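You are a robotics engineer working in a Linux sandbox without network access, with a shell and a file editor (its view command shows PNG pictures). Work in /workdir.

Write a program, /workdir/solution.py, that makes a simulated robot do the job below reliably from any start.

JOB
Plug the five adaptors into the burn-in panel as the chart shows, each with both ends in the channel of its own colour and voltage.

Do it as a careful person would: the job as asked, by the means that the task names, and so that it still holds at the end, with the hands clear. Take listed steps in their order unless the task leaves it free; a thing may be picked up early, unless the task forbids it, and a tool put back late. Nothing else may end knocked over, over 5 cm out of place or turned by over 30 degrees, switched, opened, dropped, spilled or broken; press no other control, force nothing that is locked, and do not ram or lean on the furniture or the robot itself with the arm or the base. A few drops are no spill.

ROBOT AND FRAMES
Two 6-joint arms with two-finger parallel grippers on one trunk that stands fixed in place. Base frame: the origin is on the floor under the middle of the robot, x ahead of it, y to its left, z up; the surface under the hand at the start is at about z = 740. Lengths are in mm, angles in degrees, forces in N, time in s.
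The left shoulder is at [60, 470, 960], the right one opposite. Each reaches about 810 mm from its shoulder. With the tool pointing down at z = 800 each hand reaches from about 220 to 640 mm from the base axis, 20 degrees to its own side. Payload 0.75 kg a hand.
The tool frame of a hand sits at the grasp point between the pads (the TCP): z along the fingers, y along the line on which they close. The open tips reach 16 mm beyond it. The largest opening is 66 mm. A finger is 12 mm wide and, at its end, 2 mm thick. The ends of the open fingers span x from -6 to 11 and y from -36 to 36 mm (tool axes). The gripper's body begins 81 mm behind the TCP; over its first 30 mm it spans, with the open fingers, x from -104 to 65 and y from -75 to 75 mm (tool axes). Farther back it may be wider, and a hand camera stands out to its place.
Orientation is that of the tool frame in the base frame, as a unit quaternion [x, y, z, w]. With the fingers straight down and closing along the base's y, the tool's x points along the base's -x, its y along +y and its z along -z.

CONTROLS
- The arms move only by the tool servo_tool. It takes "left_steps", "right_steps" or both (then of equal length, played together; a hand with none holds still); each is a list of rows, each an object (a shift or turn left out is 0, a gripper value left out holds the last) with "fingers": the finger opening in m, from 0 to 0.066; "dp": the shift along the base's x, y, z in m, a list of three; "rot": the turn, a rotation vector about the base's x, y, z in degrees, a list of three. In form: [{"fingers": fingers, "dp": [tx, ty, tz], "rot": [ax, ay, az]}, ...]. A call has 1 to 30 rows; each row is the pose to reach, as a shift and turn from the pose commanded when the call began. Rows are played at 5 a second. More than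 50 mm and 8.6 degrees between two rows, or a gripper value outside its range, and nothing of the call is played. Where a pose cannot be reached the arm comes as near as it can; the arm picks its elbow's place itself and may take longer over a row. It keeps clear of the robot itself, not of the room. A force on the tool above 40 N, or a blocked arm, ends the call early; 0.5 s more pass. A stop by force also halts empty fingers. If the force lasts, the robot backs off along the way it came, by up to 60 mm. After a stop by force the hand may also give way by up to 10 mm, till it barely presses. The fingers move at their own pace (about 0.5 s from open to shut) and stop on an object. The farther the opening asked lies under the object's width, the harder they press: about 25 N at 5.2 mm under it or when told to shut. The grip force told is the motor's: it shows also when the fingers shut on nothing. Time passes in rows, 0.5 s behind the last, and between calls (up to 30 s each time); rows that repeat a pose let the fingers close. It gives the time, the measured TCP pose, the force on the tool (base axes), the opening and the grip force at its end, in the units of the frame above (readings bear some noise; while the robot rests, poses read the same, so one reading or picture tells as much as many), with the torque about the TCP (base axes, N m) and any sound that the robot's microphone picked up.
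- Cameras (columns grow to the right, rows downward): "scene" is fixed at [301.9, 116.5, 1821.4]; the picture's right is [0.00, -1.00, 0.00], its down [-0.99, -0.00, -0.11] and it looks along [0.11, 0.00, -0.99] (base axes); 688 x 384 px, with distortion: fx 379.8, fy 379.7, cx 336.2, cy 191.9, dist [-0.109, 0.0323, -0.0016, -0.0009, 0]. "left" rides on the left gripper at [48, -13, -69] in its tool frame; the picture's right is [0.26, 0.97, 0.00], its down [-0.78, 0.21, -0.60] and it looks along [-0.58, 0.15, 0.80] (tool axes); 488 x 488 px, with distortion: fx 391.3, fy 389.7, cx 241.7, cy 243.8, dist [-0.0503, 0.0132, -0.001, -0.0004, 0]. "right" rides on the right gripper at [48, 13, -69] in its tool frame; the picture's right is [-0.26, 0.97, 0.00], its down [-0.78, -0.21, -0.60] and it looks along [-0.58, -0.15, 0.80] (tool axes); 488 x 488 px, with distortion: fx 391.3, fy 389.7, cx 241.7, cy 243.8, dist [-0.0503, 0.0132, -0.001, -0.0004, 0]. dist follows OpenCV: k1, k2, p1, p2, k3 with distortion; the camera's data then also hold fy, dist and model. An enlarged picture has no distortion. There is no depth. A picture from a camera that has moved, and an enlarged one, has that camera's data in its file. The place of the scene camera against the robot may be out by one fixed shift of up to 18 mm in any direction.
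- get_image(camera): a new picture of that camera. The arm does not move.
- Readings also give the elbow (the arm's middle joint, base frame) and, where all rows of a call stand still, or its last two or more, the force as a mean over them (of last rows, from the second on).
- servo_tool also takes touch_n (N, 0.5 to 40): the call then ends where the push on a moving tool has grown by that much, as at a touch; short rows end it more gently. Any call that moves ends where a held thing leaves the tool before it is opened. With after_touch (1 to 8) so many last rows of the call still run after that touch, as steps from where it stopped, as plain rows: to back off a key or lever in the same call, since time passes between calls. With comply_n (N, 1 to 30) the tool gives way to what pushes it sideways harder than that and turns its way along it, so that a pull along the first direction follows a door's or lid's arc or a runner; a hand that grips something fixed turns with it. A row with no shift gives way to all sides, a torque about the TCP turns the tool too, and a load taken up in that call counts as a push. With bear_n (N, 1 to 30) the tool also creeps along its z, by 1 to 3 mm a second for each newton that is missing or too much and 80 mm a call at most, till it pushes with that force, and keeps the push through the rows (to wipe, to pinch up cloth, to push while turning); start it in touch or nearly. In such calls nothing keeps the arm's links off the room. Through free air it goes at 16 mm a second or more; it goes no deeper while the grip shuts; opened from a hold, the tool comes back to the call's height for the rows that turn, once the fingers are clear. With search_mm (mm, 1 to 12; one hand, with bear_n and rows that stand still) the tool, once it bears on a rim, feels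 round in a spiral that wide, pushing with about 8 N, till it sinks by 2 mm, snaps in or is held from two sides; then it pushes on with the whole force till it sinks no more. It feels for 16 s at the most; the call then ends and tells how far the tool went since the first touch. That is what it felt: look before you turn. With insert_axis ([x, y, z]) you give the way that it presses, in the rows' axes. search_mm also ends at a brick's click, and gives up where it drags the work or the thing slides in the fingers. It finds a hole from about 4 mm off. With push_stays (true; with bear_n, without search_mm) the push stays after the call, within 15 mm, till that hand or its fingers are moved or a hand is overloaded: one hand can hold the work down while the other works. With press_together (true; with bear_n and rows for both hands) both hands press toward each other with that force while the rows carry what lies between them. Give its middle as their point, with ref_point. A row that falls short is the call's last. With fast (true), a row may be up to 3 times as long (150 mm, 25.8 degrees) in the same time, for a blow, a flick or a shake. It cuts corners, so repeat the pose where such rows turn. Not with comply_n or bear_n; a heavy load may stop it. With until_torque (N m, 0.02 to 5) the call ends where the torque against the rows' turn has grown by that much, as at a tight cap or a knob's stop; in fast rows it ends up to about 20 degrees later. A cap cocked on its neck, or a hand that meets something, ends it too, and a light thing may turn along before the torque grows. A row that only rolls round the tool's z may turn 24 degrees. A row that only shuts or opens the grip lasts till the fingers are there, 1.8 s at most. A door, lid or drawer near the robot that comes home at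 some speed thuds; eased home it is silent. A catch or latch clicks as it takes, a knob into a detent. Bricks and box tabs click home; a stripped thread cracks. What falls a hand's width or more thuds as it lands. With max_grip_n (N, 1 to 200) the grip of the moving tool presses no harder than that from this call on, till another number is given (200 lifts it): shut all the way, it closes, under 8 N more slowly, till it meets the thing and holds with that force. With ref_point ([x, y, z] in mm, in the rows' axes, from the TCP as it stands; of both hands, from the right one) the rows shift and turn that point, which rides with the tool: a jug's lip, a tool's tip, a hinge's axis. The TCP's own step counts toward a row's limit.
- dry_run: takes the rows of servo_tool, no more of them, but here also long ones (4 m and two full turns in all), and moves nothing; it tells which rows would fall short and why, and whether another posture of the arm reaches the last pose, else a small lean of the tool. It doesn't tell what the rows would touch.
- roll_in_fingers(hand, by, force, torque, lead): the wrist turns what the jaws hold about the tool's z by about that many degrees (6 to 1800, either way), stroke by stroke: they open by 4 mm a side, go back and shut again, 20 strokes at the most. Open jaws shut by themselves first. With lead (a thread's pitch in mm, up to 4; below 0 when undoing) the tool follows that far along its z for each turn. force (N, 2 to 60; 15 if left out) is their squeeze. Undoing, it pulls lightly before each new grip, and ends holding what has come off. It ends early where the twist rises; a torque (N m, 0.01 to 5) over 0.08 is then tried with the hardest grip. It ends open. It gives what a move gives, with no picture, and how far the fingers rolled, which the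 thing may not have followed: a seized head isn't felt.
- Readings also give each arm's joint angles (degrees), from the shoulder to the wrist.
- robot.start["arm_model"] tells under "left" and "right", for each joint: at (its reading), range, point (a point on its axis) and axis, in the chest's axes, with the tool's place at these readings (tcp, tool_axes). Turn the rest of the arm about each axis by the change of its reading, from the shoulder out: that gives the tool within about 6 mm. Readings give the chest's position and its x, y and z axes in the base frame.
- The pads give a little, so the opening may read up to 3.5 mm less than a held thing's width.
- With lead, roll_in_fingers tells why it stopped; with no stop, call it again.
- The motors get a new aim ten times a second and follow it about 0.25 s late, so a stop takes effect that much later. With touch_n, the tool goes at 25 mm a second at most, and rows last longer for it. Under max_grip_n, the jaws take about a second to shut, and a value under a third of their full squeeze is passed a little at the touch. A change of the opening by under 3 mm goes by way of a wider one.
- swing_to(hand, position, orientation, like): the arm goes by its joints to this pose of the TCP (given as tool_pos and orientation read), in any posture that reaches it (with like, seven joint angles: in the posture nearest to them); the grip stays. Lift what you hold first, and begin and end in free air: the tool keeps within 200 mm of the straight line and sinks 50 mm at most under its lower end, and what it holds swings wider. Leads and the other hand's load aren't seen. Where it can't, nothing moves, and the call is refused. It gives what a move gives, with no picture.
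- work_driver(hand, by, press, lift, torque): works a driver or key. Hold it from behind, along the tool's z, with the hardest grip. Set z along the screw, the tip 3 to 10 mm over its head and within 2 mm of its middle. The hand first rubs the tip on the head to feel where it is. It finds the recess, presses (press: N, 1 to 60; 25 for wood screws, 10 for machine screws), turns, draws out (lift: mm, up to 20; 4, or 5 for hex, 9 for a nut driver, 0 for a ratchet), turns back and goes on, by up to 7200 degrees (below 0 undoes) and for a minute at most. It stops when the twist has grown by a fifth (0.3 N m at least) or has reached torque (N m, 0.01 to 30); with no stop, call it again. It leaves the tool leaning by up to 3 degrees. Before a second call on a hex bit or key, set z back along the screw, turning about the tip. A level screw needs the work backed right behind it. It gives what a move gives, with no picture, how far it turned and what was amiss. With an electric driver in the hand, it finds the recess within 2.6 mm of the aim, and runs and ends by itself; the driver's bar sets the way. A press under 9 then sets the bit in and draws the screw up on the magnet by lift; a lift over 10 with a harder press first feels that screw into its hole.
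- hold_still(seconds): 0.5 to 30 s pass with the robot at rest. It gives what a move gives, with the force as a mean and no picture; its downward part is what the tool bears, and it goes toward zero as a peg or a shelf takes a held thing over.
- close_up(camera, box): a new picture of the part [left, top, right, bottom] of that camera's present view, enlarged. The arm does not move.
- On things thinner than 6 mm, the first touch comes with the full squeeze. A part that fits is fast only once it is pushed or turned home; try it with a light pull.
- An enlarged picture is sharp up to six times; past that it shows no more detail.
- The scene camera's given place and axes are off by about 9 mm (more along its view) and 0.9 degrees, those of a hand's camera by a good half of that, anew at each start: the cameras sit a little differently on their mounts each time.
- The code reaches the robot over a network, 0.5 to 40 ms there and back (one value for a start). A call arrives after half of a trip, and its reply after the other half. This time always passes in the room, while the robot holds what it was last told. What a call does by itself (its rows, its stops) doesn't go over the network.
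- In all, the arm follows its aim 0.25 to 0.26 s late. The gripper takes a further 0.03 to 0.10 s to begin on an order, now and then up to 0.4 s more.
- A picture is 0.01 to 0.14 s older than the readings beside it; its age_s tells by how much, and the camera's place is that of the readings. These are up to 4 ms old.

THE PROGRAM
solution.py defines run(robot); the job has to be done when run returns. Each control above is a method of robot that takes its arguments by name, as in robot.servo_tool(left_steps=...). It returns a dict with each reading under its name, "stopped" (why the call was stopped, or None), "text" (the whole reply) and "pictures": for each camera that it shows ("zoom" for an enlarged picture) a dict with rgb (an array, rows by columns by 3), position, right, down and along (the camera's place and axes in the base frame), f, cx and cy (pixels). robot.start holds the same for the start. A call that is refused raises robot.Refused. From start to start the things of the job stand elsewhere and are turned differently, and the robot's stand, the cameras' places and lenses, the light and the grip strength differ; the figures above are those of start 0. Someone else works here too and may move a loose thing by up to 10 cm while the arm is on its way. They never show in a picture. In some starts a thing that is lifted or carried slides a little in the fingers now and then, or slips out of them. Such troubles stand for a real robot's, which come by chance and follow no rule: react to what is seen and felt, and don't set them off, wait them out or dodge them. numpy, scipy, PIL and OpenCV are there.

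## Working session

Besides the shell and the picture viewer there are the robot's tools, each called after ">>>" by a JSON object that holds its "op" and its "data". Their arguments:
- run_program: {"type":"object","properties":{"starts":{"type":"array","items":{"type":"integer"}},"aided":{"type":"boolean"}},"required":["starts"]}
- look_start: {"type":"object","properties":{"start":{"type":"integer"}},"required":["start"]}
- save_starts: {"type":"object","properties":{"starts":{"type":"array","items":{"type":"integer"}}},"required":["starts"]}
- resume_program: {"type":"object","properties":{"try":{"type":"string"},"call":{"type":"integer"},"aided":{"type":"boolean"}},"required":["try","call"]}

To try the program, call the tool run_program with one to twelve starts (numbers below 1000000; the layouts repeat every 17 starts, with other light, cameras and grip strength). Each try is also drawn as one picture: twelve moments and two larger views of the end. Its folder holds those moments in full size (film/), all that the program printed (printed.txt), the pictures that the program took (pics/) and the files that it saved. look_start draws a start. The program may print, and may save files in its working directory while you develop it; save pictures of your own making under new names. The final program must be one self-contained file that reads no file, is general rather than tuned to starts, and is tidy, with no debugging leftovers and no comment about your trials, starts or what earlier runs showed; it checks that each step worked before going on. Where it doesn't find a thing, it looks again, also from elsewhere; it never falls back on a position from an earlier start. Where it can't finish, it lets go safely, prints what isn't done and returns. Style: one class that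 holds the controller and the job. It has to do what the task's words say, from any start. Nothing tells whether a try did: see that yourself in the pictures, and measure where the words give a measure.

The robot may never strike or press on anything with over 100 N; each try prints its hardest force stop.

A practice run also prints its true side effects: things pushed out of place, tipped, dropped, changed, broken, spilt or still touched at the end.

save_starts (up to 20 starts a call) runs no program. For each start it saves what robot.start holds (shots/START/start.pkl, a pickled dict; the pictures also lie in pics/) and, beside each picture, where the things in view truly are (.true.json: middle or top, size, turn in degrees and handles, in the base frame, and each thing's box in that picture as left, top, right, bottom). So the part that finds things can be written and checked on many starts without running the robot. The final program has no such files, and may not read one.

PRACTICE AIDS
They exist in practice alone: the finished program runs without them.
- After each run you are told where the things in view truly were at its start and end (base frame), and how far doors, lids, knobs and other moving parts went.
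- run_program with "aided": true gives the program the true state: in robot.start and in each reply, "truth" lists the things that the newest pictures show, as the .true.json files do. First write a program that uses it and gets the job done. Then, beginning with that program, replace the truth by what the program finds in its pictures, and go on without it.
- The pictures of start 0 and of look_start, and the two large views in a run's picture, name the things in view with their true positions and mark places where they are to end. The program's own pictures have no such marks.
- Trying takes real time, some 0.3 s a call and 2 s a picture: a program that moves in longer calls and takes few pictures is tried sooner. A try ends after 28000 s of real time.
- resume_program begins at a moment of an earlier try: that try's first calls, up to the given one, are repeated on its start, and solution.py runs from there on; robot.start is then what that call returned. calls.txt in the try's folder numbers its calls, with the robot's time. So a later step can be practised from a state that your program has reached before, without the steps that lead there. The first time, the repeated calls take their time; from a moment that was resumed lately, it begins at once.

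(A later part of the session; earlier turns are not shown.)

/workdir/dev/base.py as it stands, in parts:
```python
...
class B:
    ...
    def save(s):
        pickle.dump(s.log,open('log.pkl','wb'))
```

```bash
cd /workdir/dev; head -c 29000 job.py
```

```text
# ---------------------------------------------------------------- the robot and the job

class Job:
    """A plug is named by (colour, kind).  A step that goes wrong raises RuntimeError, and is tried anew."""

    def __init__(self, robot):
        self.robot, self.reading = robot, dict(robot.start)
        self.arms = {hand: self.arm_model(hand) for hand in HANDS}
        self.places = {}                    # where the loose plugs lie
        self.hints = {}                     # the y near which a plug went missing
        self.plugged = set()
        self.tries = dict.fromkeys(self.loose(), 0)
        self.setbacks = 0                   # since the last plug went home
        self.snapped = False                # whether the plug in hand was heard to snap home
        self.cleared = set()                # channels whose lane has been made free
        self.table = np.full((*MAP.shape, 3), -1, np.float32)      # its tints, as last seen

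    # ------------------------------------------------------------ where the hands are

    def arm_model(self, hand):
        told, chest = self.reading["arm_model"][hand], np.array(self.reading["chest position"], float)
        axes = np.array(told["axis"], float)[JOINTS]
        tool = frame(told["tcp"] + chest, Rotation.from_matrix(np.array(told["tool_axes"]).T).as_matrix())
        return SimpleNamespace(
            at=np.radians(told["at"])[JOINTS], limits=np.array(told["range"], float)[JOINTS], tool=tool,
            points=np.array(told["point"])[JOINTS] + chest, axes=axes / norm(axes, axis=1)[:, None],
            side=1 if hand == "left" else -1, slack=np.zeros(6), offset=np.zeros(3), skew=np.eye(3),
            anchored_at=None, mount=None, grey=None, plug=None, held=None)

    def forward(self, hand, joints):
        """The tool's pose in the base frame at these joint angles, and its Jacobian."""
        arm, pose, axes, points = self.arms[hand], np.eye(4), [], []
        for axis, point, angle in zip(arm.axes, arm.points, joints - arm.at):
            axes.append(pose[:3, :3] @ axis)
            points.append(carry(pose, point))
            rotation = turn(np.degrees(angle) * axis)
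            pose = pose @ frame(point - rotation @ point, rotation)
        pose = pose @ arm.tool
        return pose, np.vstack([np.cross(axes, pose[:3, 3] - points).T, np.transpose(axes)])

    def inverse(self, hand, tool, joints):
        """The joint angles near the given ones that reach the tool's pose, and how far they miss it."""
        for _ in range(30):
            pose, jacobian = self.forward(hand, joints)
            change, miss = joint_step(jacobian, pose, tool)
            if miss < 0.02:
                break
            joints = joints + change * min(1, 0.4 / abs(change).max())
        return joints, miss

    def tool(self, hand):
        return frame(self.reading[hand + "_tool_pos"], Rotation.from_quat(self.reading[hand + "_orientation"]).as_matrix())

    def joints(self, hand):
        return self.inverse(hand, self.tool(hand), np.radians(self.reading[hand + "_joint angles"])[JOINTS])[0]

    def opening(self, hand):
        return self.reading[hand + "_gripper_width"]

    def pose(self, hand):
        """The hand's frame: what the motors read, put right by what the camera last saw."""
        arm = self.arms[hand]
        return frame(arm.offset) @ self.tool(hand) @ frame(TIPS, arm.skew)

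    def tool_for(self, hand, pose):
        arm = self.arms[hand]
        return frame(-arm.offset) @ pose @ inv(frame(TIPS, arm.skew))

    def anchor(self, hand, camera):
        arm = self.arms[hand]
        true, read = camera @ inv(arm.mount), self.tool(hand) @ frame(TIPS)
        arm.offset, arm.skew = true[:3, 3] - read[:3, 3], read[:3, :3].T @ true[:3, :3]
        arm.anchored_at = self.tool(hand)

    # ------------------------------------------------------------ moving

    def servo(self, hand, rows):
        reply = self.robot.servo_tool(**{hand + "_steps": rows})
        self.reading.update(reply)
        self.snapped |= "snap" in str(reply.get("heard"))
        arm = self.arms[hand]
        if arm.plug and self.opening(hand) < SHAPES[arm.plug[1]].half_width:
            self.plugged.discard(arm.plug)
            self.hints[arm.plug], arm.plug = self.pose(hand)[1, 3], None
            arm.slack = 0 * arm.slack
            raise RuntimeError("the plug slipped out of the fingers")
        if self.reading["stopped"]:
            arm.slack = 0 * arm.slack
            raise RuntimeError(self.reading["stopped"])

    def grip(self, hand, opening):
        self.servo(hand, [{"fingers": opening / 1000}] * 2)

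    def move(self, hand, *poses, fingers=None, push=None):
        """Moves through the poses.  Each joint is aimed past the last by its friction, and by what it
        yields under a push (N) toward the panel; slack is how far its aim lies from where it is."""
        arm, joints = self.arms[hand], self.joints(hand)
        path = [self.tool(hand), *(self.tool_for(hand, pose) for pose in poses)]
        goal = self.inverse(hand, path[-1], joints)[0]
        jacobian = self.forward(hand, goal)[1]
        last_leg, band = joint_step(jacobian, *path[-2:])[0], STICK_BAND + LOAD_BAND * abs(jacobian[2])
        aim = goal + np.where(abs(last_leg) > band / 15, np.sign(last_leg) * band, np.clip(arm.slack, -band, band) / 2)
        aim += jacobian[0] * (push or 0) / STIFFNESS
        path[0], path[-1] = self.forward(hand, joints + arm.slack)[0], self.forward(hand, aim)[0]
        rows = rows_along(path, 8 if push is not None else 22 if arm.plug else 36)
        if fingers is not None:
            rows[len(rows) // 2]["fingers"] = fingers / 1000
        self.servo(hand, rows)
        arrived = self.joints(hand)
        arm.slack = aim - arrived
        if push is None:
            moved, play = last_leg + arrived - goal, band + np.radians(0.2)
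            slid = ramp(np.degrees(abs(moved)), 0.05, 0.25) * (0.3 + 0.4 * ramp(np.degrees(abs(arrived - joints).max()), 2, 10))
            arm.slack = np.clip(arm.slack + slid * (np.sign(moved) * band - arm.slack), -play, play)
            if norm((self.pose(hand) - poses[-1])[:3, 3]) > 45:
                raise RuntimeError("the hand did not get there")

    def settle(self, hand, pose, tolerance, tries=4):
        for _ in range(tries):
            if (abs(self.pose(hand)[:3, 3] - pose[:3, 3]) < tolerance).all():
                break
            self.move(hand, pose)

    def travel(self, hand, pose, fingers=None):
        """Goes to the pose over the top of all plugs and leads.  Wide turns are made away from the panel."""
        def above(pose):
            x, y, z = pose[:3, 3]
            return frame((min(x, -60), y, max(z, CRUISE)), pose[:3, :3])

        here = self.pose(hand)
        wide = norm(turn_of(pose @ inv(here))) > 30 and max(abs(heading(here)), abs(heading(pose))) > 70
        if wide:
            self.move(hand, above(here), frame((-160, (here + pose)[1, 3] / 2, CRUISE + 20), attitude(0, 10)))
            here = self.pose(hand)
        far = wide or norm((here - pose)[:2, 3]) > 30
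        self.move(hand, *(above(end) for end in (here, pose) if far and end[2, 3] < CRUISE), pose, fingers=fingers)

    def rest(self, hand):
        pose = frame((-200, 270 if hand == "left" else -420, 190), attitude(0, 0))
        if norm((self.pose(hand) - pose)[:3, 3]) > 40:
            self.travel(hand, pose, OPEN)

    def unwind(self, hand):
        """Bends a wrist down again that has locked or turned over."""
        joints = self.joints(hand)
        if wrist_bend(joints) < 5 or abs(joints[3]) > np.pi / 2:
            self.servo(hand, [{"dp": [0, 0, lift]} for lift in (0.02, 0.04, 0.06)])
            tool = self.tool_for(hand, frame((-170, self.pose(hand)[1, 3], 150), attitude(0, 0)))
            bearing = float(np.degrees(joints[0]))
            self.reading.update(self.robot.swing_to(hand=hand, position=tool[:3, 3].tolist(), like=[bearing, 20, 0, 100, 0, 60, bearing],
                                                    orientation=Rotation.from_matrix(tool[:3, :3]).as_quat().tolist()))
            self.arms[hand].slack = np.zeros(6)

    def give_way_to(self, hand):
        self.rest(HANDS[hand == "left"])

    # ------------------------------------------------------------ what the arms can reach

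    def strain(self, hand, pose):
        """How awkward the pose is; infinite where it is out of reach or the gripper would meet the bench."""
        arm = self.arms[hand]
        x, y, z = carry(pose, GRIPPER_BODY).T
        if abs(heading(pose)) > 115 or z.min() < 10 or np.max([-x, z - PANEL_HEIGHT, abs(y) - PANEL_HALF_WIDTH - 6], 0).min() < 3:
            return np.inf
        tool = self.tool_for(hand, pose)
        ahead, aside = (tool[:3, 3] - arm.points[0])[:2]
        bearing = -arm.side * np.degrees(np.arctan2(aside, ahead))
        joints, miss = self.inverse(hand, tool, np.radians([bearing, 35, 85, 0, 45, bearing]))
        bend, joints = wrist_bend(joints), np.degrees(joints)
        spare = np.minimum(joints - arm.limits[:, 0], arm.limits[:, 1] - joints)
        if miss > 1 or bend < 6 or joints[4] < 10 or (spare < [3, 3, 14, 90, 5, 10]).any():
            return np.inf
        return 3 * ramp(spare[1], 12, 3) + 3 * ramp(bend, 25, 5) + ramp(abs(joints[3]), 45, 85) + ramp(z.min(), 30, 10)

    def rate_holds(self, hand, plug, *places):
        """The cost of the easiest way to hold the plug in all these places, and that hold.  It changes after setbacks."""
        best = (np.inf, None)
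        for cost, hold in holds_on(plug[1], places[0], (25, 25, 15, 34)[self.setbacks % 4]):
            for place in places:
                if cost < best[0]:
                    cost += self.strain(hand, place @ hold)
            best = (cost, hold) if cost < best[0] else best
        return best

    def best_hold(self, hand, plug, *places):
        return self.rate_holds(hand, plug, *places)[1]

    def hands_for(self, y):
        """Both hands, the nearer to this y first."""
        return sorted(HANDS, key=lambda hand: abs(self.arms[hand].points[0, 1] + self.arms[hand].offset[1] - y))

    def middle(self):
        """The y that lies straight ahead of the robot, where both hands reach."""
        return np.mean([self.arms[hand].offset[1] for hand in HANDS])

    # ------------------------------------------------------------ looking

    def picture(self, hand):
        return make_view(self.robot.get_image(camera=hand)["pictures"][hand])

    def calibrate(self, hand):
        """Finds the panel, and how the camera sits on the hand."""
        arm, view = self.arms[hand], make_view(self.robot.start["pictures"][hand])
        for place in ((380, 260, 1020), (340, 150, 980), (400, 340, 1050), None):
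            rated = inv(self.tool(hand) @ frame(TIPS)) @ view.read
            view.hidden = cover(view, [(inv(rated), solid) for solid in finger_solids(OPEN, 70)], 20)
            panel = find_panel(view) if self.opening(hand) > OPEN - 2 else None
            if panel:
                def mounted(x):
                    return frame(x[:3]) @ rated @ frame(rotation=turn(x[3:]))

                arm.grey = panel_grey(view, panel.camera)
                fingers = fit_solids(view, lambda x: inv(mounted(x)), [(solid, likeness(view.tints, "black"), 4) for solid in finger_solids(OPEN)],
                                     [4, 4, 4, 0.3, 0.3, 0.3], (45, 35, 25, 18, 12, 8, 5, 3, 2))
                if fingers.share > 0.6:
                    arm.mount = mounted(fingers.x)
                    return self.anchor(hand, panel.camera)
            if place is None:
                raise RuntimeError("the panel was not found")
            self.move(hand, frame(np.multiply(place, (1, arm.side, 1)), attitude(0, 0)), fingers=OPEN)
            view = self.picture(hand)

    def look(self, hand):
        """Takes a picture, and puts the hand's pose right by the panel's print where enough of it shows.
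        The farther the hand has gone since, the more its readings may be out."""
        arm, view = self.arms[hand], self.picture(hand)
        view.fingers = cover(view, [(inv(arm.mount), solid) for solid in finger_solids(self.opening(hand), 70)], 4)
        view.camera = self.pose(hand) @ arm.mount
        plugs = [(socket_pose(*plug), plug[1]) for plug in self.plugged]
        plugs += [(self.pose(hand) @ arm.held, arm.plug[1])] if arm.plug else []
        view.hidden = view.fingers | cover(view, [(inv(view.camera) @ pose, SOLIDS[kind]) for pose, kind in plugs], 5)
        gone = inv(arm.anchored_at) @ self.tool(hand)
        doubt = min(6, 1 + norm(gone[:3, 3]) / 45 + norm(turn_of(gone)) / 7)
        view.panel = match_panel(view, view.camera, doubt, 0.38 * doubt)
        if view.panel.share < 0.9 and doubt < 5:
            view.panel = max(view.panel, match_panel(view, view.camera, 6, 2.5), key=lambda fit: fit.score)
        view.anchored = view.panel.count >= min(25, 8 * doubt) and view.panel.share > 0.68
        if view.anchored:
            view.camera = view.panel.camera
            self.anchor(hand, view.camera)
        if view.anchored and (grey := panel_grey(view, view.camera)) is not None:
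            arm.grey = grey
            balance(view, grey)
        else:
            balance_by_table(view, arm.grey)
        view.off_table = view.hidden | cover(view, [(inv(view.camera), PANEL_SOLID)], 1)
        uv, shown = table_pixels(view, MAP_X, MAP_Y, 2)
        shown &= sample(view.off_table, uv) == 0
        self.table[shown] = sample(view.tints, uv)[shown]
        return view

    def loose(self):
        return [(colour, kind) for colour in COLOURS for kind in SHAPES if (colour, kind) not in self.plugged]

    def survey(self, y, x=-195, z=170, tilt=5):
        """Looks down on the table from over this place, and notes where the loose plugs lie."""
        hand = self.hands_for(y)[0]
        self.give_way_to(hand)
        self.travel(hand, frame((x, y, z), attitude(0, tilt)), OPEN)
        view = self.look(hand)
        for plug in self.loose():
            found = find_lying(view, plug, self.places.get(plug))
            if found:
                self.places[plug] = found.pose

    def search(self, plug):
        """Makes sure that the plug's place is known, looking from ever more sides."""
        for x, ys in ((-195, SURVEY), (-140, (320, 160, 10, -110, -240, -380)), (-265, (270, 110, -50, -190, -340))):
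            for y in sorted(ys, key=lambda y: abs(y - self.hints.get(plug, 0))):
                if plug in self.places:
                    return
                self.survey(y, x)
        if plug not in self.places:
            raise RuntimeError("the plug was not found")

    def fit_at_socket(self, view, plug, poses, sigma, reaches):
        """A black plug cannot be told from the dark ring of its socket, so that ring is left out."""
        ring = [(inv(view.camera) @ socket_pose(*plug), box([0], (-9, 9), (-9, 9)))] * (plug == ("black", "load"))
        return fit_near(view, plug, poses, sigma, reaches, view.fingers | cover(view, ring, 2))

    def measure_hold(self, hand):
        """Sees how the plug sits between the fingers, where it may have slid."""
        arm, view = self.arms[hand], self.look(hand)
        colour, kind = arm.plug
        askew = kind == "mains" and self.opening(hand) > width_in(kind, arm.held) - 0.4
        sigma = [3, 2, 3, 6, 4, 4] if askew else [3, 0.4, 3, 0.5, 4, 0.5]
        fits = [self.fit_at_socket(view, arm.plug, [self.pose(hand) @ arm.held], sigma, reaches)
                for reaches in ((1.5, 1, 0.5, 0), (7, 5, 3, 2, 1, 0.5, 0))]
        fit = fits[fits[1].count > fits[0].count + 2]
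        if fit.share > (0.35 if colour == "white" else 0.55):
            arm.held = inv(self.pose(hand)) @ fit.pose

    def measure_gap(self, hand, plug):
        """How far the plug stands out from home, or None where it does not show in its socket."""
        view = self.look(hand)
        home, out = (self.fit_at_socket(view, plug, [frame((-gap, 0, 0)) @ socket_pose(*plug) for gap in gaps],
                                        [3, 0.4, 0.4, 1, 1.5, 1], (2, 1, 0.5, 0)) for gaps in ([0], [3, 6]))
        fit = out if out.count > home.count + 2 else home
        return -fit.pose[0, 3] if view.anchored and fit.share > 0.4 else None

    # ------------------------------------------------------------ handling a plug

    def close_on(self, hand, plug, place, hold):
        """Shuts the fingers, and takes the plug to lie square between them."""
        arm, width = self.arms[hand], width_in(plug[1], hold)
        self.grip(hand, 0)
        if not width - 3.6 < self.opening(hand) < width + 5:
            shut_to = self.opening(hand)
            self.grip(hand, min(OPEN, max(width, shut_to) + 2 * FINGER_PLAY))
            raise RuntimeError(f"the fingers shut to {shut_to} mm, not on the plug")
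        miss = inv(place @ hold) @ self.pose(hand)
        arm.plug, arm.held = plug, inv(hold @ twist(np.r_[miss[:3, 3], turn_of(miss)] * [1, 0, 1, 0, 1, 0]))
        self.hints[plug], self.snapped = place[1, 3], False

    def pick_up(self, hand, plug, hold):
        kind, width = plug[1], width_in(plug[1], hold)
        self.give_way_to(hand)
        expected = self.places.pop(plug)
        self.hints[plug] = expected[1, 3]
        for aside in (0, 20, -20):
            self.travel(hand, expected @ hold @ frame((12, aside, -68)), OPEN)
            if found := find_lying(self.look(hand), plug, expected):
                break
        else:
            raise RuntimeError("the plug is not where it was")
        place = self.places[plug] = found.pose
        if norm((place - expected)[:2, 3]) > 25 or on_its_side(place) != on_its_side(expected) or self.strain(hand, place @ hold) == np.inf:
            raise RuntimeError("the plug has moved")
        self.move(hand, place @ hold @ frame((0, 0, -26)), fingers=width + 2 * FINGER_PLAY)
        view = self.look(hand)
        found = fit_lying(view, plug, self.places.pop(plug))
        if found.share < 0.4 and filled(view, plug, found.pose) < 0.7 or norm(turn_of(inv(place) @ found.pose)) > 40:
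            raise RuntimeError("the plug has moved")
        self.settle(hand, off_the_table(found.pose @ hold, width + 2 * FINGER_PLAY), (2, 2, 1.3))
        self.close_on(hand, plug, found.pose, hold)
        if self.opening(hand) > width + (1.5 if kind == "load" else -0.15) and self.setbacks % 3 < 2:
            raise RuntimeError("the plug does not lie square between the fingers")

    def let_go(self, hand):
        """Opens the fingers, and draws back to where the camera sees the plug."""
        arm = self.arms[hand]
        width, arm.plug = width_in(arm.plug[1], arm.held), None
        self.grip(hand, width + 2 * FINGER_PLAY)
        self.move(hand, self.pose(hand) @ frame((0, 0, -30)), self.pose(hand) @ frame((12, 0, -68)), fingers=OPEN)

    def lay_down(self, hand, place):
        arm = self.arms[hand]
        plug = arm.plug
        self.travel(hand, frame((0, 0, 22)) @ place @ inv(arm.held))
        if abs(arm.held[1, 1]) > 0.7:
            self.measure_hold(hand)
        goal = off_the_table(place @ inv(arm.held), width_in(plug[1], arm.held) + 2 * FINGER_PLAY)
        self.move(hand, frame((0, 0, 6)) @ goal)
        self.settle(hand, goal, (5, 5, 1.5), 2)
        if self.pose(hand)[2, 3] > goal[2, 3] + 12:
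            raise RuntimeError("the plug does not come down on the table")
        self.hints[plug] = place[1, 3]
        self.let_go(hand)
        if found := find_lying(self.look(hand), plug, place):
            self.places[plug] = found.pose

    def depth(self, hand):
        """How deep the held plug's pins are in its socket, and how far to the left and above it."""
        arm = self.arms[hand]
        return (self.pose(hand) @ arm.held - socket_pose(*arm.plug))[:3, 3] + [SHAPES[arm.plug[1]].pins, 0, 0]

    def at_depth(self, hand, depth, aside=(0, 0)):
        """The hand's pose that gives the held plug this depth."""
        arm = self.arms[hand]
        return socket_pose(*arm.plug) @ frame((depth - SHAPES[arm.plug[1]].pins, *aside)) @ inv(arm.held)

    def find_way_in(self, hand, aside):
        """Sets the pins on the socket and presses lightly; tells whether they went in."""
        self.settle(hand, self.at_depth(hand, -5, aside), (2, 1.2, 1.2))
        self.move(hand, self.at_depth(hand, -2, aside))
        aim = np.array(aside, float)
        for force in (0, 1.5, 3, 5, 8):
            self.move(hand, self.at_depth(hand, max(self.depth(hand)[0], -2) + 2.5, aim), push=force)
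            if self.depth(hand)[0] > 4.5:
                return True
            aim += 0.6 * (aside - self.depth(hand)[1:])
        return False

    def press(self, hand, forces, limit, till_snap):
        """Pushes ever harder, till the force read reaches the limit or the plug goes no deeper."""
        pins, entry = SHAPES[self.arms[hand].plug[1]].pins, self.depth(hand)
        for force in forces:
            before = self.depth(hand)[0]
            self.move(hand, self.at_depth(hand, before + (np.clip(pins + 1 - before, 1, 4) if till_snap else 1), entry[1:]), push=force)
            depth = self.depth(hand)
            skated, stalled = norm((depth - entry)[1:]) > 3.5, force > 20 and depth[0] < before + 0.4
            if till_snap and self.snapped or skated or stalled or norm(self.reading[hand + "_contact_force"]) > limit:
                break
        self.move(hand, self.pose(hand), push=1)

    def press_home(self, hand):
        self.press(hand, (10, 13, 16, 19, 21, 23, 25), 31, True)

    def seat(self, hand):
        """Takes a new grip, which frees the plug of any twist from the fingers, and pushes it to its stop."""
        self.grip(hand, self.opening(hand) + 6)
        self.grip(hand, 0)
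        self.press(hand, (8, 11, 14), 26, False)

    def draw_out(self, hand):
        """Takes the held plug straight back from the panel."""
        for _ in range(3):
            depth = self.depth(hand)
            if depth[0] > -3:
                self.move(hand, self.at_depth(hand, -6, depth[1:]), push=-8 * (depth[0] > 4))

    def insert(self, hand):
        arm = self.arms[hand]
        for asides in (((0, 0), (0, 0), (0, 1.8), (0, -1.8)),
                       ((0, 0), (1.6, 0), (-1.6, 0), (0, 3.4), (0, -3.4)),
                       ((0, 0), (1.5, 2), (-1.5, -2), (-1.5, 2), (1.5, -2))):
            self.travel(hand, self.at_depth(hand, -22, (0, 28)))
            self.measure_hold(hand)
            self.move(hand, self.at_depth(hand, -12), self.at_depth(hand, -7))
            self.measure_hold(hand)
            for aside in asides:
                self.snapped = False
                if self.find_way_in(hand, aside) and not self.snapped:
                    self.press_home(hand)
                if self.snapped:
                    self.plugged.add(arm.plug)
                    return self.seat(hand)
                if abs(self.depth(hand)[0]) < 6:
                    arm.offset[0] += 0.7 * (0.6 - self.depth(hand)[0])      # the pins stand on the panel's face
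                self.draw_out(hand)
        raise RuntimeError("the plug did not go in")

    def confirm(self, hand, plug):
        """Sees that the plug is fully home.  Where the pictures leave a doubt, it is gripped and pushed again."""
        socket = socket_pose(*plug)
        hold, gaps = self.best_hold(hand, plug, socket), []
        for aside in (0, 15, -15):
            self.settle(hand, socket @ hold @ frame((12, aside, -68)), 10, 1)
            gap = self.measure_gap(hand, plug)
            if gap is not None and gap < 0:
                return
            gaps += [] if gap is None else [gap]
        self.plugged.discard(plug)
        self.hints[plug] = socket[1, 3]
        gap = min(gaps, default=0)
        place = frame((-gap, 0, 0)) @ socket
        self.move(hand, place @ hold @ frame((0, 0, -26)), fingers=width_in(plug[1], hold) + 2 * FINGER_PLAY)
        self.look(hand)
        self.settle(hand, place @ hold, 1.2)
        self.close_on(hand, plug, place, hold)
        if gap > 2:
            self.press_home(hand)
            if not self.snapped:
                raise RuntimeError("the plug does not go home")
        self.plugged.add(plug)
        self.seat(hand)
        self.let_go(hand)

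    # ------------------------------------------------------------ making room

    def free_spot(self, plug, area, usable, lanes=(), yaws=(0, -15, 15, -30, 30), roll=0):
        """A bare place in the area for which usable(place) holds, away from other plugs and hanging leads; or None."""
        colour, kind = plug
        shape = SHAPES[kind]
        across = np.linspace(-1, 1, 17)
        body = box(np.linspace(-shape.length - 8, shape.pins + 4, 16), across * (shape.half_width + 4), [0])
        fingers = box(np.linspace(-10, 10, 6) - shape.grip_back, across * (shape.half_width + FINGER_PLAY + 8), [0])
        footprint = np.vstack([body, fingers]) + [shape.length / 2, 0, 0]
        steps = box(np.arange(*area.ahead, 6), np.arange(*area.left, 4), yaws)
        spots = carry(frame((area.x, area.y, area.yaw), turn((0, 0, area.yaw))), steps)
        middles, ways = spots[:, 0] + 1j * spots[:, 1], np.exp(1j * np.radians(spots[:, 2]))
        points = middles[:, None] + ways[:, None] * (footprint[:, 0] + 1j * footprint[:, 1])
        marking = likeness(self.table, "white") * (abs(MAP_Y) > PANEL_HALF_WIDTH + 30)
        cost = 600 * (1 - on_map(np.maximum(likeness(self.table, "table"), marking), points).mean(1))
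        cost += abs(steps) @ [0.25, 1, 0.8] + 10 * np.maximum(spots[:, 0] + 72, 0)
        for other, place in self.places.items():
            if other != plug:
                size = SHAPES[other[1]]
                seen = (complex(*middle_of(other[1], place)[:2]) - middles) / ways
                behind, beside = -seen.real, abs(seen.imag) - size.half_width
                cost += 200 * ramp(beside, shape.half_width + 28, shape.half_width + 12) * ramp(abs(behind), 80, 60)
                cost += 60 * ramp(beside, 20, 5) * (behind > -200)
        for hanging in {colour for colour, _ in self.plugged} - {colour} | set(lanes):
            cost += 150 * ramp(abs(spots[:, 1] - lane(hanging)) - 30 - shape.half_width, 26, 8)
        refused = []
        for x, y, yaw in spots[np.argsort(cost)]:
            if len(refused) > 60:
                break
            if not any(abs(x - a) + abs(y - b) + abs(yaw - c) / 2 < 14 for a, b, c in refused):
                if usable(spot := lying(kind, x, y, yaw, 0, roll)):
                    return spot
                refused.append((x, y, yaw))
        return None

    def lead_behind(self, plug):
        """The course of the lead for a hand's width from this plug."""
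        tail = tail_of(plug[1], self.places[plug])
        return trace_lead(self.table, plug[0], tail, abs(MAP - tail) > 100)

    def best_pinch(self, plug):
        """The hand and its pose for taking hold of the lead near this plug, and the pose to which it is to draw it."""
        lead, bare, ways = self.lead_behind(plug), likeness(self.table, "table"), []
        fingers = box(np.linspace(-12, 12, 13), np.linspace(-1, 1, 23) * (PINCH / 2 + 12), [0]) @ [1, 1j, 0]
        for at, askew, tilt in product(range(16, len(lead) - 5, 6), (0, -25, 25), (4, 14, 24, 34)):
            course = np.angle(lead[at - 5] - lead[at + 5], deg=True)
            yaw = course + askew - 180 * np.sign(course) * (abs(course) > 120)
            clutter = 1 - on_map(bare, lead[at] + fingers * np.exp(1j * np.radians(yaw))).mean()
            cost = abs(at - 30 - 16 * (self.setbacks % 3)) / 25 + abs(askew) / 15 + abs(yaw) / 60 + tilt / 20 + 20 * clutter
            x = max(np.clip(lead[0].real - 50, -190, -140) - abs(lead[at] - lead[0]), -260)
            goal = frame((x, np.clip(lead[0].imag, -370, 330), 8), attitude(np.clip(yaw - course, -90, 90), 4))
            ways.append((cost, frame((lead[at].real, lead[at].imag, 0), attitude(yaw, tilt)), goal))
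        best = (np.inf,)
        for (cost, pose, goal), hand in product(sorted(ways, key=lambda way: way[0]), self.hands_for(lead[0].imag)):
            if cost < best[0] and (cost := cost + self.strain(hand, pose) + min(self.strain(hand, goal), 10)) < best[0]:
                best = (cost, hand, pose, goal)
        if best[0] == np.inf:
            raise RuntimeError("neither the plug nor its lead can be reached")
        return best[1:]

    def tug(self, plug):
        """Draws a plug by its lead to where it lies in the open and points at the panel."""
        self.hints[plug] = y = self.places[plug][1, 3]
        self.survey(y)
        hand, pose, goal = self.best_pinch(plug)
        self.give_way_to(hand)
        self.travel(hand, pose @ frame((12, 0, -68)), OPEN)
        self.look(hand)
        point = min(self.lead_behind(plug), key=lambda point: abs(point - complex(*pose[:2, 3])))
        pose = frame((point.real,
```

```bash
cd /workdir/dev; tail -c +28800 job.py; echo ------; cat debug.py
```

```text
ravel(hand, pose @ frame((12, 0, -68)), OPEN)
        self.look(hand)
        point = min(self.lead_behind(plug), key=lambda point: abs(point - complex(*pose[:2, 3])))
        pose = frame((point.real, point.imag, 0), pose[:3, :3])
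        self.places.pop(plug)
        self.move(hand, pose @ frame((0, 0, -26)), fingers=PINCH)
        self.look(hand)
        self.settle(hand, off_the_table(pose, PINCH), (4, 3, 1.5), 3)
        self.move(hand, frame((0, 0, -2.5)) @ self.pose(hand))
        self.grip(hand, 0)
        if self.opening(hand) < 0.6:
            raise RuntimeError("the fingers missed the lead")
        self.move(hand, frame((0, 0, 28)) @ pose, frame((15, 0, 22)) @ goal, goal)
        self.grip(hand, PINCH)
        self.survey(y)

    def fetch(self, plug):
        """Makes sure that the plug's place is known, and that a hand can take it there."""
        for _ in range(3):
            self.search(plug)
            if any(self.best_hold(hand, plug, self.places[plug]) is not None for hand in HANDS):
                return
            self.tug(plug)
        raise RuntimeError("no hand can take the plug where it lies")

    def shift(self, plug, area, taker=None, lanes=()):
        """Lays a plug down in the area; with a taker, where that hand can take it on to its socket.
        An adaptor on its side is laid down rolled so far that it tips flat."""
        self.fetch(plug)
        place = self.places[plug]
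        rolls = sorted((42, 138), reverse=self.tries[plug] % 2 == 0) if on_its_side(place) else [0]
        costs = {hand: self.rate_holds(hand, plug, place)[0] for hand in self.hands_for(place[1, 3])}
        hands = sorted((hand for hand in costs if costs[hand] < np.inf), key=lambda hand: costs[hand] > 4)
        for yaws, wanted_by in (((0, -15, 15, -30, 30), taker), ((0, -30, 30, -60, 60), None), ((-85, 85), None)):
            for hand, roll in product(hands, rolls):
                def usable(spot):
                    return (not wanted_by or self.best_hold(wanted_by, plug, rolled(spot, -roll), socket_pose(*plug)) is not None) \
                        and self.best_hold(hand, plug, place, spot) is not None

                if (spot := self.free_spot(plug, area, usable, lanes, yaws, roll)) is not None:
                    self.pick_up(hand, plug, self.best_hold(hand, plug, place, spot))
                    return self.lay_down(hand, spot)
        self.places.pop(plug)
        raise RuntimeError("no hand can move the plug from where it lies")

    def in_lane(self, y, margin=14):
        """The colours of the loose plugs that lie in a lane along this y."""
        return {colour for (colour, kind), place in self.places.items()
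                if abs(middle_of(kind, place)[1] - y) < 30 + SHAPES[kind].half_width + margin}

    def free_side(self, colour):
        """To which side (1 left, -1 right, 0 neither) what lies in the channel's lane can be moved."""
        in_the_way = self.in_lane(lane(colour)) - {colour}
        for side in (-1, 1):
            y = lane(colour) + side * CHANNEL_PITCH
            if len(in_the_way) == 1 and not self.in_lane(y, 0) - in_the_way and all(lane(done) != y for done, _ in self.plugged):
                return side
        return 0

    def clear_lane(self, colour):
        """Moves another adaptor from under the place where this one's lead will hang."""
        side = self.free_side(colour)
        for other in self.in_lane(lane(colour)) - {colour} if side else ():
            self.survey(lane(colour) + side * 60)
            for kind in sorted(SHAPES, key=lambda kind: -side * SHAPES[kind].socket):
                y = lane(colour) + side * 100 + SHAPES[kind].socket
                if (other, kind) in self.places and side * (y - self.places[other, kind][1, 3]) > 10:
                    self.shift((other, kind), Area(y), lanes=[colour])

    # ------------------------------------------------------------ parting leads that are linked like a chain

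    def lead(self, colour):
        """The lead's course on the table, or None where it has not been seen from end to end."""
        for kind in SHAPES:
            self.search((colour, kind))
        start, end = (tail_of(kind, self.places[colour, kind]) for kind in SHAPES)
        lead = trace_lead(self.table, colour, start, abs(MAP - end) < 1)
        return lead if abs(abs(np.diff(lead)).sum() - LEAD_LENGTH) < 35 else None

    def view_lead(self, colour):
        for kind in SHAPES:
            self.search((colour, kind))
        y = np.mean([carry(self.places[colour, kind], (-170, 0, 0))[1] for kind in SHAPES])
        for x, aside, tilt in ((-255, 0, -16), (-280, 0, -28), (-250, 70, -16), (-250, -70, -16)):
            self.survey(y + aside, x, 205, tilt)
            if self.lead(colour) is not None:
                break

    def ends_to_swap(self, pair):
        """The two plugs which part the leads when they are carried round each other; None for leads that are not linked."""
        leads = [self.lead(colour) for colour in pair]
        if any(lead is None for lead in leads):
            return None
        labels = dict(zip(product(pair, SHAPES), end_labels(*crossings_of(self.table, pair, leads))))
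        ends = sorted(labels, key=lambda plug: middle_of(plug[1], self.places[plug])[1])
        row = [labels[plug] for plug in ends]
        link, _, first, second = min((round(link_after(row, i, j), 3), abs(i - j), i, j) for i, j in permutations(range(4), 2))
        return (ends[first], ends[second]) if ends[0][0] == ends[1][0] and link < abs(row[0] - row[1]) - 0.01 else None

    def carry_round(self, first, second):
        """Lays the first plug beyond the second and the second beyond the first, then puts both back."""
        def area(plug, yaw, ahead, left):
            x, y, _ = middle_of(plug[1], self.places[plug])
            return Area(y, x, yaw, ahead, sorted(left))

        def beyond(plug, other):
            self.search(other)
            self.shift(plug, area(other, homes[second].yaw, (-72, 30), (30 * side, 160 * side)))

        homes = {plug: area(plug, angles_of(self.places[plug])[0], (-66, 13), (-12, 13)) for plug in (first, second)}
        side = np.sign(homes[second].y - homes[first].y)
        for step, plug, where in ((beyond, first, second), (beyond, second, first), *((self.shift, *home) for home in homes.items())):
            if not any(self.attempt(" ".join(plug), step, plug, where) for _ in range(3)):
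                raise RuntimeError("the plug cannot be carried round the other")

    def part_leads(self, pair):
        for _ in range(2):
            if ends := self.ends_to_swap(pair):
                self.carry_round(*ends)
                for colour in pair:
                    self.view_lead(colour)
            else:
                break

    # ------------------------------------------------------------ the job

    def plug_in(self, plug):
        socket = socket_pose(*plug)
        hand = self.hands_for(socket[1, 3])[0]
        self.fetch(plug)
        hold = self.best_hold(hand, plug, self.places[plug], socket)
        if hold is None:
            near = self.hands_for(self.places[plug][1, 3])[0] == hand and abs(self.places[plug][1, 3] - self.middle()) > 80
            y = self.places[plug][1, 3] if near else self.middle()
            self.survey(y)
            return self.shift(plug, Area(y), hand)
        self.pick_up(hand, plug, hold)
        self.insert(hand)
        self.let_go(hand)
        self.confirm(hand, plug)
        self.setbacks = 0

    def next_plug(self, plugs):
        """An adaptor that is begun is finished first.  Lanes that have to be cleared go while there is room;
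        the lane in which the hands pass plugs to each other goes last.  The leading end goes first."""
        def rank(plug):
            colour, kind = plug
            begun = colour in self.cleared
            blocked = bool(self.in_lane(lane(colour)) - {colour})
            passing = abs(lane(colour) - self.middle()) < CHANNEL_PITCH / 2
            ys = [place[1, 3] for (other, _), place in self.places.items() if other == colour]
            way = np.sign(lane(colour) - np.mean(ys)) if ys else 1
            return not begun, passing, 1 - blocked if self.free_side(colour) or not blocked else 2, lane(colour), -way * SHAPES[kind].socket

        return min(plugs, key=rank)

    def put_away(self, hand, on_the_spot):
        """Frees the hand of its plug: where that is home it stays, else it is laid on the table."""
        arm = self.arms[hand]
        if self.snapped or arm.plug in self.plugged:
            self.plugged.add(arm.plug)
            return self.let_go(hand)
        if self.pose(hand)[0, 3] > -50 and self.pose(hand)[2, 3] > 35:
            self.draw_out(hand)
        kind, held, roll = arm.plug[1], self.pose(hand) @ arm.held, 0 if abs(arm.held[1, 1]) > 0.7 else 90
        x, y, _ = middle_of(kind, held)
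        spot = None if on_the_spot else self.free_spot(arm.plug, Area(y), lambda spot: self.strain(hand, spot @ inv(arm.held)) < np.inf,
                                                       yaws=(0, -30, 30, -85, 85), roll=roll)
        self.lay_down(hand, lying(kind, min(x, -60), y, angles_of(held)[0], 0, roll) if spot is None else spot)

    def recover(self):
        """Frees the hands and lifts them clear."""
        for hand, arm in self.arms.items():
            for on_the_spot in (False, True, False, True):
                try:
                    self.unwind(hand)
                    if arm.plug:
                        self.put_away(hand, on_the_spot)
                    elif self.opening(hand) < PINCH / 2:
                        self.grip(hand, PINCH)
                    if self.pose(hand)[2, 3] < 60:
                        self.move(hand, self.pose(hand) @ frame((0, 0, -68)))
                    break
                except (RuntimeError, self.robot.Refused) as trouble:
                    print(f"{hand} hand: {trouble}")

    def attempt(self, what, step, *arguments):
        try:
            step(*arguments)
            return True
        except (RuntimeError, self.robot.Refused) as trouble:
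            print(f"{what}: {trouble}")
            self.setbacks += 1
            self.recover()
            return False

    def advance(self, plug):
        if self.setbacks % 4 == 3:
            self.tug(plug)
        if plug[0] not in self.cleared and self.setbacks < 5:
            self.clear_lane(plug[0])
        self.cleared.add(plug[0])
        self.plug_in(plug)

    def check(self, plug):
        hand = self.hands_for(socket_pose(*plug)[1, 3])[0]
        self.give_way_to(hand)
        self.travel(hand, socket_pose(*plug) @ self.best_hold(hand, plug, socket_pose(*plug)) @ frame((12, 0, -68)), OPEN)
        self.confirm(hand, plug)

    def run(self):
        try:
            for hand in HANDS:
                self.calibrate(hand)
        except (RuntimeError, self.robot.Refused) as trouble:
            return print(f"Nothing is done: {trouble}")
        for y in SURVEY:
            self.attempt("survey", self.survey, y)
        colours = sorted(COLOURS, key=lambda colour: self.places.get((colour, "mains"), np.eye(4))[1, 3])
        for count, colour in enumerate(colours):
            self.attempt(colour + " lead", self.view_lead, colour)
            for other in colours[max(count - 2, 0):count]:
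                self.attempt(f"{colour} and {other} leads", self.part_leads, (colour, other))
        for _ in range(3):
            while plugs := [plug for plug in self.loose() if self.tries[plug] < TRIES]:
                missing = [plug for plug in plugs if plug not in self.places]
                if missing:
                    self.tries[missing[0]] += 0 if self.attempt(" ".join(missing[0]), self.search, missing[0]) else 5
                    continue
                plug = self.next_plug(plugs)
                self.tries[plug] += 1
                self.attempt(" ".join(plug), self.advance, plug)
            if all([self.attempt(" ".join(plug), self.check, plug)
                    for plug in sorted(self.plugged, key=lambda plug: socket_pose(*plug)[1, 3])]):
                break
        for hand in HANDS:
            self.attempt(hand + " hand", self.rest, hand)
        print("Not plugged in: " + ", ".join(map(" ".join, self.loose())) if self.loose() else "All five adaptors are plugged in.")


def run(robot):
    Job(robot).run()
------


import pickle, time, os, traceback
np.set_printoptions(suppress=True, precision=1, linewidth=200)
class Debug(Job):
    def __init__(s, robot):
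        super().__init__(robot); s.log=[]; s.rec=[]; s.stack=[]; s.out=open('trace.txt','w',buffering=1); s.npic=0
    def say(s,*a): print('%5.0f'%s.reading['time'],' '*len(s.stack),*a,file=s.out)
    def servo(s,hand,rows):
        try: super().servo(hand,rows)
        finally:
            if s.reading.get('heard'): s.say('HEARD',s.reading.pop('heard'))
            s.rec.append((hand,rows,{},{k:v for k,v in s.reading.items() if k not in('pictures','arm_model','truth')},s.stack[-1] if s.stack else ''))
    def picture(s,hand):
        s.pic=s.robot.get_image(camera=hand)['pictures'][hand]; return make_view(s.pic)
    def look(s,hand,*a):
        before=s.pose(hand); arm=s.arms[hand]; guess=before@arm.mount; v=super().look(hand,*a); p=s.pose(hand)
        s.say('look',len(s.log),hand[0],v.panel.count,round(v.panel.share,2),'' if v.anchored else 'UNANCHORED',p[:3,3],'d',p[:3,3]-before[:3,3],turn_of(p@inv(before)))
        s.log.append(dict(tag=s.stack[-1] if s.stack else '',hand=hand,pic=dict(s.pic,rgb=cv2.imencode('.png',s.pic['rgb'])[1]),camera=v.camera,guess=guess,mount=arm.mount,opening=s.opening(hand),grey=arm.grey,plug=arm.plug,held=arm.held,plugged=set(s.plugged),anchored=v.anchored,places=dict(s.places),args=s.args,time=s.reading['time']))
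        return v
    def move(s,hand,*poses,**k):
        super().move(hand,*poses,**k); p=s.pose(hand); e=p[:3,3]-poses[-1][:3,3]; r=turn_of(p@inv(poses[-1]))
        if s.stack and s.stack[-1] in('find_way_in','press_home','draw_out','seat'): s.say('.',k.get('push'),s.depth(hand),s.reading[hand+'_contact_force'])
        elif norm(e)>6 or norm(r)>2.5: s.say('MISS',hand,poses[-1][:3,3],e,r,s.reading[hand+'_joint angles'])
def short(a):
    if isinstance(a,np.ndarray) and a.shape==(4,4): return '(%.0f %.0f %.0f y%.0f'%(*a[:3,3],angles_of(a)[0])+(' p%.0f r%.0f)'%tuple(angles_of(a)[1:]) if norm(angles_of(a)[1:])>3 else ')')
    if isinstance(a,SimpleNamespace): return 'fit x %s n %d share %.2f shown %.2f'%(a.x,a.count,a.share,a.shown)+(' '+short(a.pose) if hasattr(a,'pose') else '')+(' score %.2f'%a.score if hasattr(a,'score') else '')
    if isinstance(a,tuple): return ' '.join(map(short,a))
    if isinstance(a,float): return '%.1f'%a
    return '' if callable(a) else str(a)
def wrap(name,enter):
    def f(s,*a,**k):
        if enter: s.say(name,short(a) if name!='pick_up' else short(a[:2])+' %.0f'%np.degrees(np.arctan2(a[2][0,2],norm(a[2][1:3,2]))))
        s.stack.append(name); s.args=[x for x in a if not callable(x)]
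        try: r=getattr(Job,name)(s,*a,**k)
        except RuntimeError as e:
            if not hasattr(e,'told'): e.told=1; s.say('TROUBLE',e)
            raise
        finally: s.stack.pop()
        if r is not None: s.say(name,'->',short(r))
        if name=='measure_hold': s.say('held',inv(s.arms[a[0]].held)[:3,3],short(s.pose(a[0])@s.arms[a[0]].held))
        if name=='close_on': s.say('grip',s.opening(a[0]),inv(s.arms[a[0]].held)[:3,3])
        if name=='survey' and len(s.stack)<1: s.say('places',*[c[:3]+k[0]+short(p) for (c,k),p in s.places.items()])
        return r
    setattr(Debug,name,f)
for n in 'tug carry_round view_lead survey pick_up lay_down insert confirm clear_lane plug_in recover check calibrate'.split(): wrap(n,True)
for n in 'best_pinch ends_to_swap measure_hold measure_gap find_way_in press_home seat draw_out free_spot close_on'.split(): wrap(n,False)
def run(robot):
    global find_lying
    j=Debug(robot); inner=find_lying
    def find_lying(v,plug,*a):
        r=inner(v,plug,*a)
        if j.stack and j.stack[-1]!='survey': j.say('found',short(r))
        return r
    try: (EXPERIMENT if 'EXPERIMENT' in globals() else Debug.run)(j)
    finally:
        pickle.dump(j.log,open('log.pkl','wb'))
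        pickle.dump((dict((k,v) for k,v in robot.start.items() if k!='pictures'),j.rec),open('rec.pkl','wb'))
```

```bash
cd /workdir/dev; sed -n 310,432p core.py
```

```text
    if len(colours) < 6:
        return None
    return np.median(colours[colours.sum(1) > 0.7 * np.percentile(colours.sum(1), 80)], 0)


def balance(view, grey):
    """Takes out the colour cast, and gives each pixel its tint: redness, blueness and light."""
    view.colour = (cv2.GaussianBlur(view.rgb, (0, 0), 0.7) / grey).astype(np.float32)
    (red, green, blue), total = cv2.split(view.colour), view.colour.sum(2) + 0.03
    view.tints = np.dstack([(red - green) / total, (blue - green) / total, total / 3])


def balance_by_table(view, grey):
    """Like balance, for a picture without the panel: the table tells how bright it is."""
    balance(view, grey)
    bare = likeness(view.tints, "table") > 0.8
    if bare.mean() > 0.1:
        balance(view, grey * np.median(view.tints[bare, 2]) / TABLE_LIGHT)


def likeness(tints, colour):
    """How far each pixel has this colour, from 0 to 1."""
    a, b, light = cv2.split(tints)
    if colour == "blue":
        return ramp(b, 0.04, 0.15) * ramp(a, 0.05, 0)
    if colour == "yellow":
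        return ramp(b, -0.1, -0.2) * ramp(a, -0.06, 0.03)
    if colour == "red":
        return ramp(a, 0.1, 0.25) * ramp(b, -0.2, -0.13)
    if colour == "table":
        return ramp(a, -0.05, -0.1) * ramp(b, 0.06, 0.01) * ramp(b, -0.2, -0.14)
    grey = ramp(a, -0.11, -0.04) * ramp(a, 0.12, 0.07) * ramp(b, -0.12, -0.07) * ramp(b, 0.13, 0.08)
    return grey * (ramp(light, 0.5, 0.7) if colour == "white" else ramp(light, 0.6, 0.42))


# ---------------------------------------------------------------- the panel in a picture

def print_edges(view, to_camera):
    """Which points of the print show, where, and the way from their dark to their light side."""
    uv = pixels(view, to_camera, PRINT_POINTS)
    shown = np.flatnonzero(within(view, uv) & (carry(to_camera, PRINT_POINTS)[:, 2] > 20) & (sample(view.hidden, uv) == 0))
    points, ways, uv = PRINT_POINTS[shown], PRINT_WAYS[shown], uv[shown]
    along = pixels(view, to_camera, points + 0.1 * ways) - uv
    normals = along[:, ::-1] * [1, -1] / (norm(along, axis=1)[:, None] + 1e-9)
    outward = pixels(view, to_camera, points + 0.1 * np.cross(ways, [1, 0, 0])) - uv
    return shown, uv, normals * np.sign((outward * normals).sum(1))[:, None]


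def print_marks(view, to_camera, reach):
    shown, uv, normals = print_edges(view, to_camera)
    if not len(shown):
        return PRINT_POINTS[:0], normals, uv, 0
    steps, light = profiles(view.dim, uv, normals, reach + 3)
    sort = PRINT_SORTS[shown]
    score = np.where(sort[:, None] == THIN, 40 * gaussian_filter1d(light, 2, order=2), 8 * gaussian_filter1d(light, 2, order=1))
    score *= np.exp(-0.3 * (steps / reach) ** 2) / (light.max(1, keepdims=True) + 10)
    offset, strength = peaks(steps[5:-5], score[:, 5:-5])
    found = strength > np.where(sort == BOLD, 0.12, 0.05)
    return PRINT_POINTS[shown][found], normals[found], (uv + normals * offset[:, None])[found], len(shown)


def track_panel(view, camera, sigma, reaches, start=np.zeros(6), pivot=(0, 0, 100)):
    """Fits the camera's pose to the print.  Gives the pose, how many points agree, and their share."""
    def moved(x):
        return camera @ frame(pivot) @ twist(x) @ frame(np.negative(pivot))

    x = start
    for reach in reaches:
        points, normals, marks, shown = print_marks(view, inv(moved(x)), reach)
        if len(points) < 10:
            return SimpleNamespace(camera=camera, count=0, share=0.0, score=-np.inf)
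        x, r, _ = adjust(lambda x: ((pixels(view, inv(moved(x)), points) - marks) * normals).sum(1), x, sigma, max(0.6, reach / 4))
    count = int((abs(r) < 1).sum())
    return SimpleNamespace(camera=moved(x), count=count, share=count / shown, score=count - 2 * (shown - count))


def match_panel(view, camera, shift, angle):
    """Like track_panel, for a pose that may be out by some shift (mm) and angle (degrees)."""
    sigma = [shift] * 3 + [angle] * 3
    best = track_panel(view, camera, sigma, (8, 6, 4, 3, 2))
    if best.share > 0.94:
        return best
    for aside in np.outer((1, -1, 2, -2), (0, 1, 0)) * min(shift, 4):
        fit = track_panel(view, frame(aside) @ camera, sigma, (8, 6, 4, 3, 2))
        best = fit if fit.score > best.score + 1 else best
    if best.share > 0.94:
        return best
    smooth = np.log(cv2.GaussianBlur(view.dim, (0, 0), 2.5) + 20)
    slope = np.dstack([cv2.Sobel(smooth, -1, 1, 0), cv2.Sobel(smooth, -1, 0, 1)]) * (view.hidden == 0)[..., None]
    span = min(60, 12 + 3 * shift + 8 * angle)
    shifts = box(*[np.arange(-span, span + 1, 2.5)] * 2, [0])[:, :2]
    for roll in (0, -1.2 * angle, 1.2 * angle):
        shown, uv, normals = print_edges(view, inv(camera @ twist([0, 0, 0, 0, 0, roll])))
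        uv, normals = uv[PRINT_SORTS[shown] == BOLD], normals[PRINT_SORTS[shown] == BOLD]
        if len(uv) < 8:
            continue
        depth = np.median(carry(inv(camera), PRINT_POINTS[shown])[:, 2])
        score = np.clip((sample(slope, uv + shifts[:, None]) * normals).sum(2), -0.6, 0.6).sum(1)
        start = np.r_[-shifts[score.argmax()] * depth / view.lens[0, 0], 0, 0, 0, roll]
        for reaches in ((8, 6, 4, 3, 2), (16, 12, 9, 6, 4, 3, 2)):
            fit = track_panel(view, camera, sigma, reaches, start)
            best = fit if fit.score > best.score + 1 else best
        if best.share > 0.94:
            break
    return best


def channel_template(step):
    y, z = np.meshgrid(np.arange(32, -86, -step), np.arange(74, -32, -step))
    shade = np.full(y.shape, 0.8, np.float32)
    shade[(abs(y) < 19) & (abs(z) < 17)] = 0.9
    shade[(abs(abs(y) - 6.35) < 1.6) & (abs(z) < 4)] = 0.1
    shade[(abs(y + 46) < 26) & (abs(z - 45) < 10)] = 0.6
    shade[(np.hypot(y + 60, z) < 8.9) | ((abs(y - 10) < 15) & (abs(z - 43.7) < 9.6)) | (z > 61.3)] = 0.2
    corners = np.array([[0, y[i, j], z[i, j]] for i, j in ((0, 0), (0, -1), (-1, -1), (-1, 0))])
    return cv2.GaussianBlur(shade, (0, 0), 1), corners


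def swatches_agree(view, camera):
    """Whether the channels in view have the colours that the chart gives them."""
    grey = panel_grey(view, camera)
    if grey is None:
        return False
```

View /workdir/start0/pics/000_right.png

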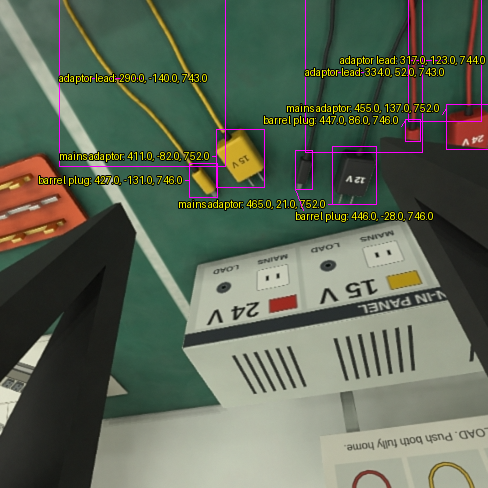

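```bash
cd /workdir; ls; ls runs | tail -5; python - <<'E'
from PIL import Image
a=Image.open('start0/pics/000_left.png').rotate(180); b=Image.open('start0/pics/000_scene.png')
print(a.size,b.size)
c=Image.new('RGB',(488*2+688,976),'white'); c.paste(a.resize((976,976),Image.LANCZOS),(0,0)); c.paste(b,(976,0)); c.save('v/a.png')
E
```

```text
dev
mont.py
pics
runs
shots
solution.py
start0
v
021_start46
021_start47
021_start48
021_start49
021_start50
(488, 488) (688, 384)
```

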